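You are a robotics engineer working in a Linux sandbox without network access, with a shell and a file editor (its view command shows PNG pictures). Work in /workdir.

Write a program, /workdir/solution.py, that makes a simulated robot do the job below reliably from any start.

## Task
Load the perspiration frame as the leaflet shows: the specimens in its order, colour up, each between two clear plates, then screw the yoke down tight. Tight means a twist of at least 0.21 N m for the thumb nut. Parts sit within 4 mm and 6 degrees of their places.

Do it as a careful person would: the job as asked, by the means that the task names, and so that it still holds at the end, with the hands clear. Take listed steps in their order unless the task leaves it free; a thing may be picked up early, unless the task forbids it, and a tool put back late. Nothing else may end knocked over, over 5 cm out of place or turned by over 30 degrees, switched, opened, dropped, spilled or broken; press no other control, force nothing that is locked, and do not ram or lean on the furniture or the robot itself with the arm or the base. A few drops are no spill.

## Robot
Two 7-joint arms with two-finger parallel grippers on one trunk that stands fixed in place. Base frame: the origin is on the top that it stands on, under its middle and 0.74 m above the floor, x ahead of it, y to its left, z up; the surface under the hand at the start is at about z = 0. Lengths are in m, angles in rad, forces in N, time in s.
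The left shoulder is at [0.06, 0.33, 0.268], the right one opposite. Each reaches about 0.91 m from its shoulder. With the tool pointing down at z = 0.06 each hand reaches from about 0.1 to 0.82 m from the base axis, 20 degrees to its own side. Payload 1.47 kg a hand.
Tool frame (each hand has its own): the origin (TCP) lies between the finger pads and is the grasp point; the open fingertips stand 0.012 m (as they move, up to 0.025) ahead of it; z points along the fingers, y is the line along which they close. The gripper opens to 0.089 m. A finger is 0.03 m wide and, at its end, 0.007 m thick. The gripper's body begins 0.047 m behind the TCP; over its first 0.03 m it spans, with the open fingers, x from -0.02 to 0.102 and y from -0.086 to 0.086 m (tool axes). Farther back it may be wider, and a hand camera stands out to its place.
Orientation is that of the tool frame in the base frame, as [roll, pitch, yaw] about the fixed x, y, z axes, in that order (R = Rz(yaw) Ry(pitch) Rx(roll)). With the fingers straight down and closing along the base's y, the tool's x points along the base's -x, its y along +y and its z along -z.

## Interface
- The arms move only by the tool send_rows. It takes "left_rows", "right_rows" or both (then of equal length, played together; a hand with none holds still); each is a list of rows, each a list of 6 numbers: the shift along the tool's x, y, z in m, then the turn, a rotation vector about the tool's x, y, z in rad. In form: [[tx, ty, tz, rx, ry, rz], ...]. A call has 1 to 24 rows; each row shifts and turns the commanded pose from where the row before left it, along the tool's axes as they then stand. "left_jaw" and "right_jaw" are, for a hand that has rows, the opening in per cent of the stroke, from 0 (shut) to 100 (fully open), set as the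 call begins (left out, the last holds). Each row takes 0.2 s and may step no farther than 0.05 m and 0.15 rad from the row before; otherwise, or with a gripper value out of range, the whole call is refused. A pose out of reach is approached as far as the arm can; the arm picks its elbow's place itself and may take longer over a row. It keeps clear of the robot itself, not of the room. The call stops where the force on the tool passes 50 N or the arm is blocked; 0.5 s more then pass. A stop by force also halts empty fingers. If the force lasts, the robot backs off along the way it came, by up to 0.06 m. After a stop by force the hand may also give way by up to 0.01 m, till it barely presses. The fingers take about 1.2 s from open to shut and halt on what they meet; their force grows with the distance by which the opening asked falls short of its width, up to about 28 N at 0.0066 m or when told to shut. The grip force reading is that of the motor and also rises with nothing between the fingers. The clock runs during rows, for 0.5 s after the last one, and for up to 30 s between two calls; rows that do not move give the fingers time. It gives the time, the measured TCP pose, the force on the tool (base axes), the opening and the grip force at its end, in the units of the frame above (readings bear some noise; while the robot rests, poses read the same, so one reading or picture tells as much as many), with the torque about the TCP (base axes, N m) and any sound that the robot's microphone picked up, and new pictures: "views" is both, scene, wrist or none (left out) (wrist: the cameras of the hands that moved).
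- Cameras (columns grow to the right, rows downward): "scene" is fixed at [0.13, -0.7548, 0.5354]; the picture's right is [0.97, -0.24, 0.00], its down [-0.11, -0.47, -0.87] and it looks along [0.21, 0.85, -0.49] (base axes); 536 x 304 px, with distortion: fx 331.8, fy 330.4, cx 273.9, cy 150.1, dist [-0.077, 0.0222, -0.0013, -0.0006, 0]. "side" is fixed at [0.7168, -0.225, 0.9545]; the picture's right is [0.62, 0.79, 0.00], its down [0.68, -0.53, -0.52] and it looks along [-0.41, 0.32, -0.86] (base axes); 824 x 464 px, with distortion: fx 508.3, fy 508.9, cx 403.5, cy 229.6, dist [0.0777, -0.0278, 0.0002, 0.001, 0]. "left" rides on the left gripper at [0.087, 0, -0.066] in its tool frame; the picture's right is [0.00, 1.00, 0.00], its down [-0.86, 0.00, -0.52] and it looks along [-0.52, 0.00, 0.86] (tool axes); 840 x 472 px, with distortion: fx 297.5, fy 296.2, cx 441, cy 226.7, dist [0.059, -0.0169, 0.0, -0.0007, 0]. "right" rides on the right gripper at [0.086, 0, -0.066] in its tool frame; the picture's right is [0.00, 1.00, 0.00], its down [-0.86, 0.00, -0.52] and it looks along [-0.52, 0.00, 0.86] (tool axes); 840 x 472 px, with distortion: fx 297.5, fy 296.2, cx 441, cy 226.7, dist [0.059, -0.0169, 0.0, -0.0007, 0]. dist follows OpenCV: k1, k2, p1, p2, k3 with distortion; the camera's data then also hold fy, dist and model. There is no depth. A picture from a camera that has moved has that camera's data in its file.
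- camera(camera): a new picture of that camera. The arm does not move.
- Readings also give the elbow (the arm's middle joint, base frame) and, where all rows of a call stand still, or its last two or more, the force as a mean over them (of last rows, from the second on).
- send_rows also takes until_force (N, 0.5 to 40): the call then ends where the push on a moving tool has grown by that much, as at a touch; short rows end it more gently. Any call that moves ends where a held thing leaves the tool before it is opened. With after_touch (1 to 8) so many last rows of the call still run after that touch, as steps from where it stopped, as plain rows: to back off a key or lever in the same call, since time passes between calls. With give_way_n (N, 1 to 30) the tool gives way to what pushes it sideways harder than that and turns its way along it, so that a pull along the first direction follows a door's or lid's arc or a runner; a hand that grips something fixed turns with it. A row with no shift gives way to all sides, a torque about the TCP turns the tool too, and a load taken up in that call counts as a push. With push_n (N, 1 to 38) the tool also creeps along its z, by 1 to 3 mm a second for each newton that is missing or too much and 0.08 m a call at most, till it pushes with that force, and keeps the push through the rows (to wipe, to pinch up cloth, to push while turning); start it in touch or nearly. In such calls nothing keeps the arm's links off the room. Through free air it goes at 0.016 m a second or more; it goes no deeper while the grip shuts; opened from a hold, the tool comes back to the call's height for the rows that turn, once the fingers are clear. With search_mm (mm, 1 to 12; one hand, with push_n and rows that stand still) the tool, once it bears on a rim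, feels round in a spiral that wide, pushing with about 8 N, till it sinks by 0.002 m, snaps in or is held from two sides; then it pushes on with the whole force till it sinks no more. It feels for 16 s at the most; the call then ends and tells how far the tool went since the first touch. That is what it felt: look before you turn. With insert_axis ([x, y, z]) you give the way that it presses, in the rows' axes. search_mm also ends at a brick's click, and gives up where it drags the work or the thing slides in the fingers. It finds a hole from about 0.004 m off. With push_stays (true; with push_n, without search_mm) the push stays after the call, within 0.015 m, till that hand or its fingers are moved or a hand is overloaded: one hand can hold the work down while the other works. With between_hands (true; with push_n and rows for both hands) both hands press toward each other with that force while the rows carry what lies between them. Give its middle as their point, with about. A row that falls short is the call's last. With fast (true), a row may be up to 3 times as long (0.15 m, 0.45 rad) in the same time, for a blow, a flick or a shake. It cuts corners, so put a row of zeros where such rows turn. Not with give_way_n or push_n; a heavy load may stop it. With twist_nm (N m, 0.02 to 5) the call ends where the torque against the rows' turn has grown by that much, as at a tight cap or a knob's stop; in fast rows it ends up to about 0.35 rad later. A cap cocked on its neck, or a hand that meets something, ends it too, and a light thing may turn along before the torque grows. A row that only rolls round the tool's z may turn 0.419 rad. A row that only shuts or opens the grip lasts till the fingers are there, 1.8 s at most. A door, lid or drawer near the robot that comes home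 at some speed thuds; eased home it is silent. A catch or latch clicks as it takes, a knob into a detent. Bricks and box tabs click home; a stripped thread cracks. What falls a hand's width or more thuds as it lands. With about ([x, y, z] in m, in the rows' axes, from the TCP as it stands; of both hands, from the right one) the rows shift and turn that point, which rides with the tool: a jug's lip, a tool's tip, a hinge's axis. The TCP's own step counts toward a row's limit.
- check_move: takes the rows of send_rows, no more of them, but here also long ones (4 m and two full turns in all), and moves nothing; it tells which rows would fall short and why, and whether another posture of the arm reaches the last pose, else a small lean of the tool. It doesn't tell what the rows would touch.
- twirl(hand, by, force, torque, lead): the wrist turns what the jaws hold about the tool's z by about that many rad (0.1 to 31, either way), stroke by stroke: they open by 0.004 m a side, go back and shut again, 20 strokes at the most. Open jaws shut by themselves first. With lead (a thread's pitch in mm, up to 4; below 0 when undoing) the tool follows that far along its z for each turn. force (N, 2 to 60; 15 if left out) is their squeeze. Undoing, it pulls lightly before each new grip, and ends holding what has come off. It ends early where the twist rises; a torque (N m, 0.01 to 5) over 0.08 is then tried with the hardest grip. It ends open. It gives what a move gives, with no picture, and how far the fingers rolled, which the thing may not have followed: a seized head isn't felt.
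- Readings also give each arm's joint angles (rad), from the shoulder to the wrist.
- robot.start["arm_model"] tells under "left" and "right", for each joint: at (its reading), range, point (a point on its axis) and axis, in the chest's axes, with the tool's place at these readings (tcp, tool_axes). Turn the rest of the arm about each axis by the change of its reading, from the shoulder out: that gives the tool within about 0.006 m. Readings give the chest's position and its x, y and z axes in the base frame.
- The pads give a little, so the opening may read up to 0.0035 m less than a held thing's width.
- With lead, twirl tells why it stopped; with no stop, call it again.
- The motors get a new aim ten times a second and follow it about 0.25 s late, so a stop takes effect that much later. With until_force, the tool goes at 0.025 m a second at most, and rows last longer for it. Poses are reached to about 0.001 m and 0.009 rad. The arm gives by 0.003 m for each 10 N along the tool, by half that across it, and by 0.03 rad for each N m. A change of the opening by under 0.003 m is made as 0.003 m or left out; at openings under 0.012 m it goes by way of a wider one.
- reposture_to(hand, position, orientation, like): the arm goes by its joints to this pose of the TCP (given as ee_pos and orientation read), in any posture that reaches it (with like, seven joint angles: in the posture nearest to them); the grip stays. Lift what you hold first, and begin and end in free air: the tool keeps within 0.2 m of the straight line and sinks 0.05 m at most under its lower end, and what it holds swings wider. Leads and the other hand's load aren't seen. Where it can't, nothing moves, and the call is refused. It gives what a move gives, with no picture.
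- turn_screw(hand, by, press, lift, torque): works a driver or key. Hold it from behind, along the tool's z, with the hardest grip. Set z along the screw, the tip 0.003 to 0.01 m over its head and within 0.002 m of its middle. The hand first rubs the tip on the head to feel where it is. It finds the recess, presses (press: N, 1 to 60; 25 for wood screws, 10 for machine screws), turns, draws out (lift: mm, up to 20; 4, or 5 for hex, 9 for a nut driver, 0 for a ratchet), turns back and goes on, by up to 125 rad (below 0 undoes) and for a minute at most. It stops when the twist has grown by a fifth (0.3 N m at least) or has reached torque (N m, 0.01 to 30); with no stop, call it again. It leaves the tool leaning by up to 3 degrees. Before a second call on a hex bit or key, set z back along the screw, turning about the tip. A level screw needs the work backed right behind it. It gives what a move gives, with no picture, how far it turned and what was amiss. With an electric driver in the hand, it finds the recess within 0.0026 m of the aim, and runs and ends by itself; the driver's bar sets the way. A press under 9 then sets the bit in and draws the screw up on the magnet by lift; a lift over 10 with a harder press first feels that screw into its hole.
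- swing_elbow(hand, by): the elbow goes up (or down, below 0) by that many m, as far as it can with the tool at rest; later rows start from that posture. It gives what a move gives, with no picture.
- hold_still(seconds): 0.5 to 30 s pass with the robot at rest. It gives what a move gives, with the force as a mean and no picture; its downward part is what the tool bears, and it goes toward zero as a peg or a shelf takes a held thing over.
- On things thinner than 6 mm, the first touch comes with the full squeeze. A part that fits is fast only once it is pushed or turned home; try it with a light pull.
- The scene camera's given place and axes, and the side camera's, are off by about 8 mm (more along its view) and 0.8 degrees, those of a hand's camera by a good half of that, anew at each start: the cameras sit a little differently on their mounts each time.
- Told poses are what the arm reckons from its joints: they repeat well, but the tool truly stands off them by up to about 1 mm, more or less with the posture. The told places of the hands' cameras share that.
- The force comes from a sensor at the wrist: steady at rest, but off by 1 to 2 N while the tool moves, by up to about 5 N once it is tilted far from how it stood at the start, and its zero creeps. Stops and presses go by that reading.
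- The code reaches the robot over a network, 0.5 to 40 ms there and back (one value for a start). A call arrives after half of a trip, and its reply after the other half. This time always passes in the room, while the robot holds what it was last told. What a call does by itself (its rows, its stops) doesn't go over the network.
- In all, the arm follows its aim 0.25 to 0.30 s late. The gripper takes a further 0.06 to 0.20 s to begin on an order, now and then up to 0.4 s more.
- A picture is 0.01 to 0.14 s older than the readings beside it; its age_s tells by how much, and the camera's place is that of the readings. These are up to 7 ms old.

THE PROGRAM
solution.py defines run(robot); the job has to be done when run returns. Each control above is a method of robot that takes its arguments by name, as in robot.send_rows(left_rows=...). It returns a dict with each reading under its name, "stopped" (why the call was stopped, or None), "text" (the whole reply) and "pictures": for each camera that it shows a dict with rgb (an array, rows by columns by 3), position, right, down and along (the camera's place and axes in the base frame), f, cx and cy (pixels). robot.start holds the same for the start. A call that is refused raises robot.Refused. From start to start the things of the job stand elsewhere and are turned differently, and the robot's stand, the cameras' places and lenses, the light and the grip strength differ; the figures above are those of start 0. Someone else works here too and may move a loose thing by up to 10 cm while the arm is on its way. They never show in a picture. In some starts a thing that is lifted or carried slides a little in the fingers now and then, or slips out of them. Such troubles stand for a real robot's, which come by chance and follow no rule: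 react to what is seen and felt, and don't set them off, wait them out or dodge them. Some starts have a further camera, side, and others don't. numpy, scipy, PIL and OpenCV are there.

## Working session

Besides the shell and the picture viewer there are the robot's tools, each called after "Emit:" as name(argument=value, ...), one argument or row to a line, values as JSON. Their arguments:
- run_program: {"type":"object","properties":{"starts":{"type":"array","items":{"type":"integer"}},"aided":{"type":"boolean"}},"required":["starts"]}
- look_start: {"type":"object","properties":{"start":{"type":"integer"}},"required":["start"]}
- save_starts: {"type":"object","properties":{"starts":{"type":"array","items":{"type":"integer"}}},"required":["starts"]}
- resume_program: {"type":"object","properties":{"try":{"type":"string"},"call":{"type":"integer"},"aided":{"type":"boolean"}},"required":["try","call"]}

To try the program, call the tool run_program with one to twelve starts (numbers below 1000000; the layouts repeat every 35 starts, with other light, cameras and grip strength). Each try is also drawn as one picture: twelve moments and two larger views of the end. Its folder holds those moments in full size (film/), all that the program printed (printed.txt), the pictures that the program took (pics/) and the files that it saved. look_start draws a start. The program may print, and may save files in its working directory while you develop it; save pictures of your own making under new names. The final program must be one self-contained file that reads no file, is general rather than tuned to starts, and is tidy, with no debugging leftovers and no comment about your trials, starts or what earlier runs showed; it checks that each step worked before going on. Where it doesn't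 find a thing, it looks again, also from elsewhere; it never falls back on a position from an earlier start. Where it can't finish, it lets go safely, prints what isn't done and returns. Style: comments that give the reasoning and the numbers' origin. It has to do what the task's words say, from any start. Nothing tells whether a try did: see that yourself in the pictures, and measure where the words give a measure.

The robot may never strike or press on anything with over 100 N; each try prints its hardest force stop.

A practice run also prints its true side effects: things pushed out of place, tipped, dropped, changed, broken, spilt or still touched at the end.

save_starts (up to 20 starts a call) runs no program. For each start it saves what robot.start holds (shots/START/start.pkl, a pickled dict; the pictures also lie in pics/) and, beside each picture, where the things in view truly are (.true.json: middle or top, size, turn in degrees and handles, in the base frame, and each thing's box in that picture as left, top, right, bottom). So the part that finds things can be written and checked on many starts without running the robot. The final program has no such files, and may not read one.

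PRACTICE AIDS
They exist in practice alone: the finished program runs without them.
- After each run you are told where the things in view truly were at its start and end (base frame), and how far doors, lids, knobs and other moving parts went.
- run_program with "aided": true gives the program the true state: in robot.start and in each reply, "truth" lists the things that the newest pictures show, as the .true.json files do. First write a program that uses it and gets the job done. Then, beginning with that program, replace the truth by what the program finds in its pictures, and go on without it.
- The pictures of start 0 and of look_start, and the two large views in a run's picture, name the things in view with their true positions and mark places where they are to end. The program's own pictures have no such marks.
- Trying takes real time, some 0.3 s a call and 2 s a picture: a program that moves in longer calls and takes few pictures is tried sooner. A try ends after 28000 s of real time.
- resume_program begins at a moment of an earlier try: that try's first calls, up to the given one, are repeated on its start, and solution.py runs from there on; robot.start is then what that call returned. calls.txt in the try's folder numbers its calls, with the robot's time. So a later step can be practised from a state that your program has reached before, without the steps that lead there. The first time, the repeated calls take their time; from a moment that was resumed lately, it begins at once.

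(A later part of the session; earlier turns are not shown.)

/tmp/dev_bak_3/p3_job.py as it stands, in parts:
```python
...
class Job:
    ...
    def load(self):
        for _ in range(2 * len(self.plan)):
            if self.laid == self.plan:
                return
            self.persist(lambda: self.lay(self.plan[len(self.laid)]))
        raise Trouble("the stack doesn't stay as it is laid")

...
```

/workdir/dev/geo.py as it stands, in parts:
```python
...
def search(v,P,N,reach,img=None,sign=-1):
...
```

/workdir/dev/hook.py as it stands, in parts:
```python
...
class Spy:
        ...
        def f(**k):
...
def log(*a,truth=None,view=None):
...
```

```bash
cd /workdir; python3 - <<'E'
import glob,re,numpy as np
for d in sorted(glob.glob('runs/02[56]_start*')+glob.glob('runs/031_start*')):
    out=[];k=''
    for l in open(d+'/log.txt'):
        if 'LAY' in l: k=l.split('LAY')[1].strip(); k='S' if 'spec' in k else k[0].upper() if k[0]!='p' else 'PP'
        m=re.search(r'frame \S+ \[.*?\] \| true \[.*?\] foot (\S+)',l)
        if m: ff=float(m[1])
        m=re.search(r'aim .*foot (\S+)',l)
        if m: fa=float(m[1])
        m=re.search(r'lowered \[(.*?)\]',l)
        if m: out.append('%s %.1f(%.1f,%.1f)'%(k,float(m[1].split()[2]),ff,fa))
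    print(d[5:],' '.join(out))
E
python3 - <<'E'
import pickle
L=pickle.load(open('/workdir/runs/031_start10/log.pkl','rb')); print(len(L),[(m['cam'],m['k'],m['n']) for m in L if 325<m['n']<340])
E
ls runs/031_start10/pics | sed -n '1,12p;150,160p' | tr '\n' ' '; grep -n "def run_views" -A14 dev/*.py | cut -c1-220
```

```text
025_start1 C 1.5(0.2,-1.1) S 0.6(-0.3,0.4) C 1.6(0.3,-0.5) S 0.2(0.1,0.7) C -0.5(0.1,0.1) S 0.2(-0.5,-0.5) C -0.5(-0.2,-0.9) S 0.3(-0.4,0.4) C -0.1(0.1,-0.8) PP -0.7(0.1,0.0) Y 0.2(0.2,-0.6)
025_start4 C 1.4(-0.1,-0.7) S 2.9(0.2,-0.7) C 0.9(1.0,0.0) S 2.8(0.9,-1.1) C 0.4(0.9,-0.4) S 3.1(0.4,-0.9)
025_start6 C 0.5(0.0,0.1) S 0.9(0.0,-0.1) C -0.1(0.2,-0.5) S 1.8(0.0,0.2) C -0.1(0.0,-0.7) S -0.6(-1.6,-1.0) C -0.7(-0.0,-0.5) S 1.1(0.3,0.2) C -0.7(-0.6,-0.4) PP 1.0(-0.5,0.5) Y -0.8(-0.7,-0.8)
026_start10 C 3.0(-0.1,-0.6) S 0.4(0.2,0.7) C -0.3(0.2,-0.7) S 0.0(0.3,0.2) C -0.5(-0.1,-0.2)
026_start15 
026_start20 C 1.4(0.2,0.0) S 1.6(0.3,-0.3) C 0.3(0.3,-0.3) S 1.8(0.2,-0.6) C 0.2(0.3,0.1) S 1.6(0.0,-0.1) C -0.8(-0.7,-1.3) S 0.7(-0.6,-0.7) C -0.9(-0.6,-0.1) PP -0.8(-0.4,-0.4) Y 0.1(-0.5,-1.0)
026_start21 C 0.1(-0.2,0.1)
026_start22 C 1.1(0.2,-0.6) S 1.1(-0.4,0.4) C 0.3(0.4,-0.5) S 2.2(0.4,-0.2) C 0.1(0.1,0.2) S 1.2(-0.1,-1.0) C -0.4(-0.1,-0.7) S 1.0(0.2,-0.1) C -0.7(-0.4,-0.7) PP 0.2(0.2,0.2) Y 5.2(-0.2,-0.6)
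026_start24 C 4.7(-0.3,-0.3) S 1.0(-0.5,-0.1) C 0.5(-0.2,-0.8) S 5.5(-0.6,-2.9) C -0.1(-0.3,-0.4) S 0.8(-0.4,0.0) C -0.3(-0.3,-0.2) S 0.9(-0.4,-1.0) C -0.5(-0.4,-0.8) PP -0.6(-0.2,-0.6) Y 0.6(-0.4,-2.1)
026_start26 
026_start4 C 0.8(0.2,-1.0) S 1.2(0.0,-0.7) C -0.1(0.0,-1.2) S 1.5(-0.0,-0.6) C 0.2(0.2,-0.4)
031_start10 C 0.2(0.2,0.0) S 0.6(-0.2,0.3) C 4.9(0.1,-0.4) S 0.8(0.3,-0.0) C 7.2(0.3,-4.6) S 6.0(-0.1,-0.8)
031_start15 C 1.1(-0.2,-0.8)
031_start21 C 0.1(0.0,0.3) S 2.1(0.1,-90.0) C -0.1(-0.1,-0.7) S 0.5(0.2,0.8) C -0.6(-0.3,-4.3) S 1.5(0.1,-0.2)
031_start26 C 1.5(0.7,-1.2) S 2.2(0.6,-0.4) C 0.8(0.4,-0.9) S 2.6(0.6,-0.5) C 1.0(0.3,-1.4)
031_start28 C 2.0(0.2,-0.8) S 2.4(0.3,-0.3) C 1.2(0.1,-2.1) S 2.0(0.4,-0.5) C 0.4(-0.2,-1.7) S 0.7(0.0,-0.5) C 0.7(-0.4,-1.6) S 0.8(0.2,-1.0) C -0.7(-0.4,-0.0) PP -0.1(-0.1,-1.0) Y 0.2(-0.1,-1.1)
031_start29 C 1.4(0.1,-1.3) S 0.6(-0.2,-1.5) C 0.1(-0.3,-1.2) S 1.1(-0.1,-1.0) C 0.5(0.1,-0.8)
031_start32 C 1.2(0.1,-0.1)
031_start4 C 1.2(0.1,-0.7) S 1.2(0.1,-0.4) C 0.3(0.2,0.0) S 1.3(0.0,-0.2) C -0.1(0.2,0.1) S 1.9(0.1,-0.2) C 0.4(0.7,-0.3) S 0.2(0.8,-0.0) C -0.2(0.1,-0.6) PP -0.6(-0.0,-0.9) Y -0.1(-0.4,-0.9)
170 [('left', 22, 330), ('left', 23, 333), ('left', 24, 337)]
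000_left.json 000_left.png 000_right.json 000_right.png 000_scene.json 000_scene.png 000_side.json 000_side.png 004_right.json 004_right.png 007_right.json 007_right.png 286_right.png 292_left.json 292_left.png 294_left.json 294_left.png 301_left.json 301_left.png 329_left.json 329_left.png 330_left.json 330_left.png dev/offline.py:12:def run_views(g,d,tag=None):
dev/offline.py-13-    L=pickle.load(open(d+'/log.pkl','rb')); st0=pickle.load(open('/workdir/shots/0/start.pkl','rb'))
dev/offline.py-14-    st=dict(L[0]['state']); st['arm_model']=st0['arm_model']; st['pictures']={l['cam']:l for l in L if l['k']==0}
dev/offline.py-15-    rd=dict(st); arms={c:g['Arm'](Fake(st),rd,c) for c in('left','right')}; out=[]
dev/offline.py-16-    for l in L:
dev/offline.py-17-        if l['cam'] not in arms or (tag and not l['tag'].startswith(tag)): continue
dev/offline.py-18-        fs=sorted(glob.glob(f"{d}/pics/*_{l['cam']}.png")); rgb=cv2.imread(fs[l['k']])[...,::-1]
dev/offline.py-19-        rd.update(l['state']); v=g['View'](arms[l['cam']],dict(l,rgb=rgb)); v.meta=l; v.file=fs[l['k']]; out.append(v)
dev/offline.py-20-    return out
dev/offline.py-21-def bgr(v): return np.clip(np.exp(v.log)-12,0,255).astype(np.uint8)[...,::-1].copy()
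```

```bash
cd /workdir; cat dev/p2b_find.py | sed -n 1,175p; cat dev/t_sim.py | head -80
```

```text
def has_hue(colours, angle, strength, spread=12):
    tone = hue(colours) * np.exp(-1j * np.radians(angle))
    return (np.abs(np.angle(tone)) < np.radians(spread)) & (np.abs(tone) > strength)


def salience(colours):
    """Every part is brighter than the grey top, or more colourful, or both."""
    return colours.mean(-1) + 1.5 * np.abs(hue(colours))


# ----------------------------------------------------------------------------------------------
# Finding the parts
# ----------------------------------------------------------------------------------------------
@dataclass(eq=False)
class Part:
    kind: Kind
    pose: np.ndarray
    score: float = 0.0
    fallen: bool = False        # then it may lie at any height, and tilted
    tries: int = 0

    @property
    def place(self):
        return self.pose[:3, 3]

    @property
    def box(self):
        top = BOSS_TOP if self.kind is PRESSURE_PLATE else self.kind.thickness
        return apply(self.pose, corners(self.kind.length + 0.004, self.kind.width + 0.004,
                                        0, top + 0.002))

    def covers(self, points, margin=0.0):
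        within = np.abs(apply(inverse(self.pose), points))[..., :2]
        return (within < np.array([self.kind.length, self.kind.width]) / 2 + margin).all(-1)


CELL = 0.0025      # of a plan view: about two pixels, seen from the height of the survey


def outline_scores(field, free, sizes):
    """For each size of rectangle and each cell of a plan view: how much of the outline shows
    as an edge that rises inward, at the best of the turns tried, and that turn."""
    side = len(field)
    middle = ((side - 1) / 2, (side - 1) / 2)
    field = cv2.GaussianBlur(field, (0, 0), 0.7)
    free = cv2.erode(free.astype(np.float32), np.ones((3, 3)))
    best = {size: (np.zeros_like(field), np.zeros_like(field)) for size in sizes}
    for degrees in np.arange(0, 90, 3.75):
        spin = cv2.getRotationMatrix2D(middle, degrees, 1)
        turned, counts = (cv2.warpAffine(a, spin, (side, side)) for a in (field, free))
        slopes = [cv2.Sobel(turned, -1, 1 - axis, axis, scale=0.25) * (counts > 0.99)
                  for axis in (0, 1)]
        # The top's mottling has slopes of up to 0.03; a plate's edge on a sheen has 0.12.
        edges = {(axis, sign): cv2.dilate(
            np.clip((sign * slopes[axis] - 0.7 * np.abs(slopes[1 - axis]) - 0.03) / 0.08, 0, 1),
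            np.ones((1, 3) if axis == 0 else (3, 1))) for axis in (0, 1) for sign in (1, -1)}
        for size, upright in itertools.product(sizes, (0, 1)):
            cells = np.divide(size[::-1] if upright else size, CELL)
            sides = []
            for (axis, sign), edge in edges.items():
                run = int(cells[1 - axis] / 2 - 1) * 2 + 1
                share = cv2.blur(edge, (1, run) if axis == 0 else (run, 1))
                sides.append(np.roll(share, sign * round(cells[axis] / 2), 1 - axis))
            score = (np.minimum.reduce(sides) + sum(sides) / 4) / 2
            score = cv2.warpAffine(score, spin, (side, side),
                                   flags=cv2.WARP_INVERSE_MAP | cv2.INTER_LINEAR)
            better = score > best[size][0]
            best[size][0][better] = score[better]
            best[size][1][better] = np.radians(degrees + 90 * upright)
    return best


def peaks(score, least):
    """Row and column of a map's local maxima, the highest first."""
    smooth = cv2.GaussianBlur(score, (0, 0), 1.0)
    rows, columns = np.nonzero((smooth == cv2.dilate(smooth, np.ones((9, 9)))) & (score > least))
    return sorted(zip(rows, columns), key=lambda cell: -score[cell])


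def at_level(view, point, z):
    """The point at height z that is seen in the same direction."""
    eye = view.camera[:3, 3]
    return eye + (point - eye) * (z - eye[2]) / (point[2] - eye[2])


def looks_like(view, kind, pose):
    """Whether the colours on a part's face are those of its kind."""
    xs, ys = np.linspace(-0.42, 0.42, 21) * kind.length, np.linspace(-0.35, 0.35, 9) * kind.width
    colours, free = view.patch(pose, xs, ys, kind.thickness)
    if free.mean() < 0.7:
        return False
    level = colours.mean(-1)
    grey = (np.abs(hue(colours)) < 0.1)[free].mean()
    if kind is FRAME:       # the ends stay bare when it is loaded
        return (np.abs(hue(colours[:, [0, -1]])) < 0.12).mean() > 0.7
    if kind in (PLATE, PRESSURE_PLATE):
        spots = [view.patch(pose, x + np.linspace(-0.004, 0.004, 3), np.linspace(-0.004, 0.004, 3),
                            BOSS_TOP - 0.004)[0] for x in (-BOSS_X, BOSS_X)]
        bosses = all(np.median(spot) < np.percentile(level[free], 75) - 0.3
                     and np.median(np.abs(hue(spot))) < 0.1 for spot in spots)
        if kind is PRESSURE_PLATE:
            return bosses and grey > 0.7
        # Where a lamp is mirrored in it, a clear plate is white.
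        teal = has_hue(colours, kind.hue, 0.06, 20) & (np.abs(hue(colours)) < 0.35)
        return not bosses and teal[free].mean() > max(0.1, 0.8 - grey)
    return has_hue(colours, kind.hue, 0.25)[free].mean() > 0.6


def on_the_top(view, part):
    """Grey all round tells a part of this job from things on the floor or the next bench."""
    xs, ys = (np.linspace(-1, 1, 15) * (size / 2 + 0.02)
              for size in (part.kind.length, part.kind.width))
    colours, free = view.patch(part.pose, xs, ys)
    free[1:-1, 1:-1] = False
    return (part.place[0] > 0.02 and free.any()
            and np.percentile(np.abs(hue(colours[free])), 35) < 0.08)


def find_nuts(view, colours, free, points):
    """Brass patches of a nut's size. Seen aslant its side shows too, which about doubles it."""
    brass = has_hue(colours, NUT.hue, 0.3, 14) & free
    brass = cv2.morphologyEx(brass.astype(np.uint8), cv2.MORPH_CLOSE, np.ones((5, 5)))
    for contour in cv2.findContours(brass, cv2.RETR_EXTERNAL, cv2.CHAIN_APPROX_NONE)[0]:
        (column, row), sides, _ = cv2.minAreaRect(contour)
        narrow, long = (np.sort(sides) + 1) * CELL
        whole = cv2.dilate(cv2.drawContours(brass * 0, [contour], 0, 1, -1), np.ones((3, 3))) > 0
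        if 0.023 < narrow < 0.04 and long < 0.058 and free[whole].all():
            x, y, _ = at_level(view, points[round(row), round(column)], NUT.thickness * 0.6)
            yield Part(NUT, flat_pose(x, y, 0, 0), narrow / long)


def find_parts(view, kinds, middle, reach):
    """The parts of these kinds that a view shows within reach of a place, the surest first."""
    steps = np.arange(-round(reach / CELL), round(reach / CELL) + 1) * CELL
    plane = flat_pose(middle[0], middle[1], FRAME.thickness, 0)
    colours, free = view.patch(plane, steps, steps)
    points = apply(plane, np.stack([*np.meshgrid(steps, steps), np.zeros(free.shape)], -1))
    found = list(find_nuts(view, colours, free, points)) if NUT in kinds else []
    boxes = [kind for kind in kinds if kind is not NUT]
    scores = outline_scores(salience(colours), free, {(k.length, k.width) for k in boxes})
    for kind in boxes:
        score, turn = scores[kind.length, kind.width]
        for cell in peaks(score, 0.55):
            x, y, _ = at_level(view, points[cell], kind.rest + kind.thickness)
            pose = flat_pose(x, y, kind.rest, turn[cell])
            if looks_like(view, kind, pose):
                found.append(Part(kind, pose, float(score[cell])))
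    return distinct([part for part in found if on_the_top(view, part)])


def distinct(parts):
    """The parts, the surest first, less those that lie where a surer one does."""
    kept = []
    for part in sorted(parts, key=lambda p: -p.score):
        if not any(other.covers(part.place, 0.004) or part.covers(other.place) for other in kept):
            kept.append(part)
    return kept


# ----------------------------------------------------------------------------------------------
# The leaflet
# ----------------------------------------------------------------------------------------------
def top_colour(views):
    """The colour of the bare top, which fills most of the room between the arms."""
    patches = [view.patch(np.eye(4), np.arange(0.1, 0.5, 0.005), np.arange(-0.35, 0.35, 0.005))
               for view in views]
    return np.median(np.vstack([colours[free] for colours, free in patches]), axis=0)


def bare_room(views):
    """A function that tells how far the top is bare all round a place, by most of the views."""
    cell, steps = 0.005, np.arange(-170, 171) * 0.005
    layers = []
"""Kinematics-only run of the whole job on the true layouts."""
import sys,time; sys.path.insert(0,'/workdir/dev')
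from offline import *
g=load_code(['p1_core.py','p2a_view.py','p2b_find.py','p2c_fit.py','p2d_fallen.py','p3_job.py','hook.py']); globals().update({k:v for k,v in g.items() if k[0]!='_'})
LINES=[]
g['say']=lambda *a: LINES.append(' '.join(map(str,a))); g['dump']=lambda j:None
class Sim:
    Refused=type('Refused',(Exception,),{})
    def __init__(s,n):
        s.start=pickle.load(open(f'/workdir/shots/{n}/start.pkl','rb')); s.rd=dict(s.start); s.arms={c:Arm(s,s.rd,c) for c in('left','right')}; s.n=0; s.troubles=0; s.truth=None; s.held={}; s.worst={}; s.swings=0
    def put(s,c,q):
        t=s.arms[c].forward(q)[2]; s.rd[c+'_joint angles']=list(q); s.rd[c+'_ee_pos']=t[:3,3]; s.rd[c+'_orientation']=Rotation.from_matrix(t[:3,:3]).as_euler('xyz')
    def reply(s): s.n+=1; return dict({k:v for k,v in s.rd.items() if k.startswith(('left_','right_'))},stopped=None,text='',**{'fingers rolled':3.,'strokes':1})
    def send_rows(s,**k):
        c='left' if 'left_rows' in k else 'right'; a=s.arms[c]; q=a.joints; p=a.forward(q)[2]
        if c+'_jaw' in k: s.rd[c+'_finger_gap']=max(k[c+'_jaw']/100*STROKE,s.held.get(c,0))
        for r in k[c+'_rows']:
            p=p@nudge(np.array(r)); q1=a.solve(p,q)
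            if q1 is not None: q1=a.solve(p,q1)
            if q1 is None or a.slack(q1)<0: break
            q=q1
        s.put(c,q); return s.reply()
    def check_move(s,**k): return dict(text='ok')
    def reposture_to(s,hand,like,**k): s.put(hand,np.array(like)); return s.reply()
def simulate(n,verbose=False):
    LINES.clear(); r=Sim(n); g['SPY']=r; job=Job(r); P=job.pilot; t0=time.time()
    leaf=flat_pose(*{4:(.65,.17),20:(.54,-.25),21:(.56,.21),24:(.55,-.2),7:(.56,.05),32:(.55,-.2)}.get(n,(.56,.1)),0,np.pi/2*(n==4))
    tt=T[n]; tt=list(tt.values()) if isinstance(tt,dict) else tt; sp=list(SPECIMENS)
    for x in tt:
        c,yaw=x['centre'],np.radians(x['yaw'])
        k={'frame base':FRAME,'acrylic plate':PLATE,'pressure plate':PRESSURE_PLATE,'yoke bar':YOKE,'thumb nut':NUT}.get(x['name']) or (sp.pop() if x['name']=='webbing specimen' else None)
        if k is FRAME: job.frame=flat_pose(*c[:2],0,yaw)
        elif k: job.parts.append(Part(k,flat_pose(*c[:2],k.rest,yaw)))
        elif x['name']=='leaflet':
            y=min((yaw+np.pi/2,yaw-np.pi/2),key=lambda y:-direction(y)@(np.array(c[:2])-(.3,0))); leaf=flat_pose(*(np.array(c[:2])-.095*direction(y)),0,y)
    job.wanted[FRAME]=0; job.bare=lambda p:0.2 if apply(inverse(leaf),p)[0]<-.08 and p[0]>.12 and abs(p[1])<.6 else 0
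    job.look=lambda arm:None; job.look_around(.4,.27); P.set_room(leaf)
    job.plan=[k for s in SPECIMENS for k in(PLATE,s)]+[PLATE,PRESSURE_PLATE,YOKE]
    stats=[]
    def mark(tag,arm):
        q=arm.joints; l,h=arm.balls(q,arm.gap); o=np.vstack(P.other(arm).balls(P.other(arm).joints,STROKE))
        stats.append((tag,arm.side[0],arm.polar(arm.pose[:3,3])[0],q,arm.slack(q),abs(np.sin(q[1])*np.sin(q[2])),P.own_clearance(arm,l,h,o),P.room_clearance(l,h)))
    def calibrate(arm):
        bearing=arm.polar(job.frame[:3,3])[1]; sweep=np.copysign(1,wrap(heading(arm.pose)-bearing)); ok=0
        for turn,z,lean,back in((1.3,.27,-.3,0),(2.5,.21,-.38,0),(3.8,.23,-.1,.07),(5.,.25,-.2,.03)):
            yaws=bearing+sweep*turn+np.array([0,.4,-.4,.8,-.8]); eyes=[np.r_[job.frame[:2,3]-back*direction(y),z] for y in yaws]
            try: job.go(arm,[[arm.with_eye_at(*w,lean)] for w in zip(eyes,yaws)],STROKE); ok+=1
            except NoWay: pass
        if ok<4: LINES.append(f'NOTE calib {arm.side} {ok}')
        arm.calibrated=True
    job.calibrate=calibrate; job.size_up=lambda *a:True; job.measure_load=lambda v:None; job.check_frame=lambda *a:True; job.inspect=lambda a:None
    pick0,let0=job.pick,job.let_go
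    def pick(arm,part,hold):
        r.held[arm.side]=part.kind.width; ok=pick0(arm,part,hold); return ok
    job.pick=pick
    gap0=Arm.set_gap
    def set_gap(a,gap):
        if gap>r.held.get(a.side,0)>0: r.held[a.side]=0
        mark('grip',a); return gap0(a,gap)
    for a in P.arms: a.set_gap=set_gap.__get__(a)
    job.ease_down=lambda arm,seat,rims: (P.run(arm,[job.frame@seat@inverse(arm.grip)]),True)[1]
    def draw_near(part):
        a=min(P.arms,key=lambda a:job.strain(a,part.place)); LINES.append(f'NOTE far {part.kind.name} {a.polar(part.place)[0]:.2f}')
        if a.polar(part.place)[0]<.68: raise Missing('unreachable '+str(part.place))
        part.pose=shifted(part.pose,*(a.around(.68,a.polar(part.place)[1])-part.place[:2]))
    job.draw_near=draw_near
    def find_fallen(kind,place,hints=()):
        list(job.views_of(job.handiest(place),place)); p=Part(kind,hints[0] if hints else flat_pose(*place[:2],0,0),fallen=True); job.parts.insert(0,p); return p
    job.find_fallen=find_fallen; g['hide_leaflet']=lambda *a:None; job.find_frame=lambda:None
    def start_nut(x):
        arm=job.fetch(NUT); seat=job.over_frame(arm,x); P.run(arm,[shifted(job.frame@seat@inverse(arm.grip),z=-LEAD_IN)]); job.let_go(arm,NUT); job.nuts[x]=0; job.wanted[NUT]-=1
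    job.start_nut=start_nut; g['measure']=lambda v,k,p,*a:(p,1.)
    def screw_down():
        for z in(0,38):
            for x in job.nuts:
                job.nuts[x]=z; arm,_=job.grip_nut(x); mark('nut',arm)
                if arm.follow(arm.joints,[arm.pose@nudge((0,0,0,0,0,t)) for t in(1.,2.)]) is None and arm.follow(arm.joints,[arm.pose@nudge((0,0,0,0,0,-t)) for t in(1.,2.)]) is None: LINES.append('NOTE no roll')
                P.run(arm,[shifted(arm.pose,z=.025)])
        job.tight=True
    job.screw_down=screw_down
```

```bash
cd /workdir; rm -rf /tmp/dev_bak_5; cp -r dev /tmp/dev_bak_5; cat tools/sub.py; sed -n 80,110p dev/t_sim.py; cat dev/main_dev.py dev/resume.py; sed -n 175,200p dev/p2b_find.py; cat dev/r8.py | head -20
```

```text
def sub(path,old,new):
    path='/workdir/dev/'+path; s=open(path).read(); assert s.count(old)==1,(path,old,s.count(old)); open(path,'w').write(s.replace(old,new))
def cut(path,first,last,new):
    """replace from the start of `first` up to (not including) `last`"""
    path='/workdir/dev/'+path; s=open(path).read(); assert s.count(first)==1,(first,s.count(first)); i=s.index(first); j=s.index(last,i+1) if last else len(s); open(path,'w').write(s[:i]+new+s[j:])
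    job.screw_down=screw_down
    import builtins; g['print']=lambda *a:None
    try: job.work(); res='DONE'; job.withdraw()
    except Trouble as e: res='FAIL %s'%e
    w=lambda i,f:f(stats,key=lambda s:s[i])[i] if stats else 0
    print(n,res,'repost',sum('reposture' in l for l in LINES),'flipped',sum(abs(s[3][4])>1.8 for s in stats),'arms',''.join(s[1] for s in stats[1:26:2]),'slack %.2f swung %.2f own %.3f room %.3f'%(w(4,min),w(5,max),w(6,min),w(7,min)),'%.0fs'%(time.time()-t0),[l.split('NOTE')[1][:50] for l in LINES if 'NOTE' in l][:6],flush=True)
    if verbose:
        print('\n'.join(l[:150] for l in LINES if ' low ' not in l and 'laid' not in l))
        for s in stats: print(s[0],s[1],'r %.2f'%s[2],s[3],'%.2f %.2f %.3f %.3f'%s[4:])
    return job
if __name__=='__main__':
    for n in sys.argv[1:]:
        if n!='-v': simulate(int(n),'-v' in sys.argv)

def run(robot):
    robot=Spy(robot); drive(robot,Job(robot))
# usage: resume.py run_dir call main_file  -> builds solution.py with the state embedded
import sys,pickle,base64,zlib,subprocess
d,n,main=sys.argv[1],int(sys.argv[2]),sys.argv[3]
S=pickle.load(open(d+'/states.pkl','rb')); print(list(S)); S=dict(S[n],bare=S['bare'],truth=None)
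open('/workdir/dev/_resume.py','w').write("\nimport base64,zlib\nSAVED=pickle.loads(zlib.decompress(base64.b64decode(%r)))\n"%base64.b64encode(zlib.compress(pickle.dumps(S)))+open('/workdir/dev/'+main).read())
subprocess.run(['sh','/workdir/dev/build.sh','_resume.py'])
    layers = []
    for view in views:
        colours, free = view.patch(flat_pose(0.4, 0, 0, 0), steps, steps)
        odd = (np.abs(hue(colours)) > 0.1) | (np.abs(colours.mean(-1) - view.arm.shade) > 0.38)
        layers.append(np.ma.array(odd, mask=~free))
    bare = np.ma.stack(layers).mean(0).filled(1) < 0.6
    room = cell * cv2.distanceTransform(bare.astype(np.uint8), cv2.DIST_L2, 5)

    def at(place):
        column, row = np.rint((place[:2] - (0.4, 0)) / cell + 170).astype(int).clip(0, 340)
        return room[row, column]
    return at


def find_leaflet(views):
    """Its foot edge is the one line on the top that is as long as the leaflet is wide, with
    paper behind it and bare top before it and past both ends. Only what lies on the top
    looks alike from all views, so their median is searched. Returns its pose, or None."""
    cell, middle = 0.005, (0.4, 0.0)
    steps = np.arange(-170, 171) * cell
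    layers = []
    for view in views:
        colours, free = view.patch(flat_pose(*middle, 0, 0), steps, steps)
        light = colours.mean(-1) - top_colour([v for v in views if v.arm is view.arm]).mean()
        layers.append(np.ma.array(np.clip(light / 0.5, 0, 1), mask=~free))
    paper = np.ma.median(np.ma.stack(layers), axis=0).filled(0.5).astype(np.float32)

def run(robot):
    spy,job=restore(robot,SAVED)
    arm=job.pilot.arms[1]
    def tr():
        robot_truth=spy.camera(camera='side' if 'side' in SAVED['start']['pictures'] else 'scene')['truth']
        return [t['centre'][:2] for t in robot_truth if t['name'] in('plate rest','webbing specimen') and t['centre'][0]>.68 and abs(t['centre'][1])<.2]
    ahead=np.array([-81.33,-30.47,0]); ahead/=np.linalg.norm(ahead)
    p=arm.pose; print(tr())
    for k in range(3):
        poses=[]
        for j in range(6):
            p=shifted(p,*(0.005*ahead)); b=shifted(p,*(-0.003*ahead)); poses+=[shifted(p,z=.0012),shifted(p,z=.0012),b,b]
        arm.move(poses+[p]); print(six(arm.pose)[:3],arm.force,tr())
```

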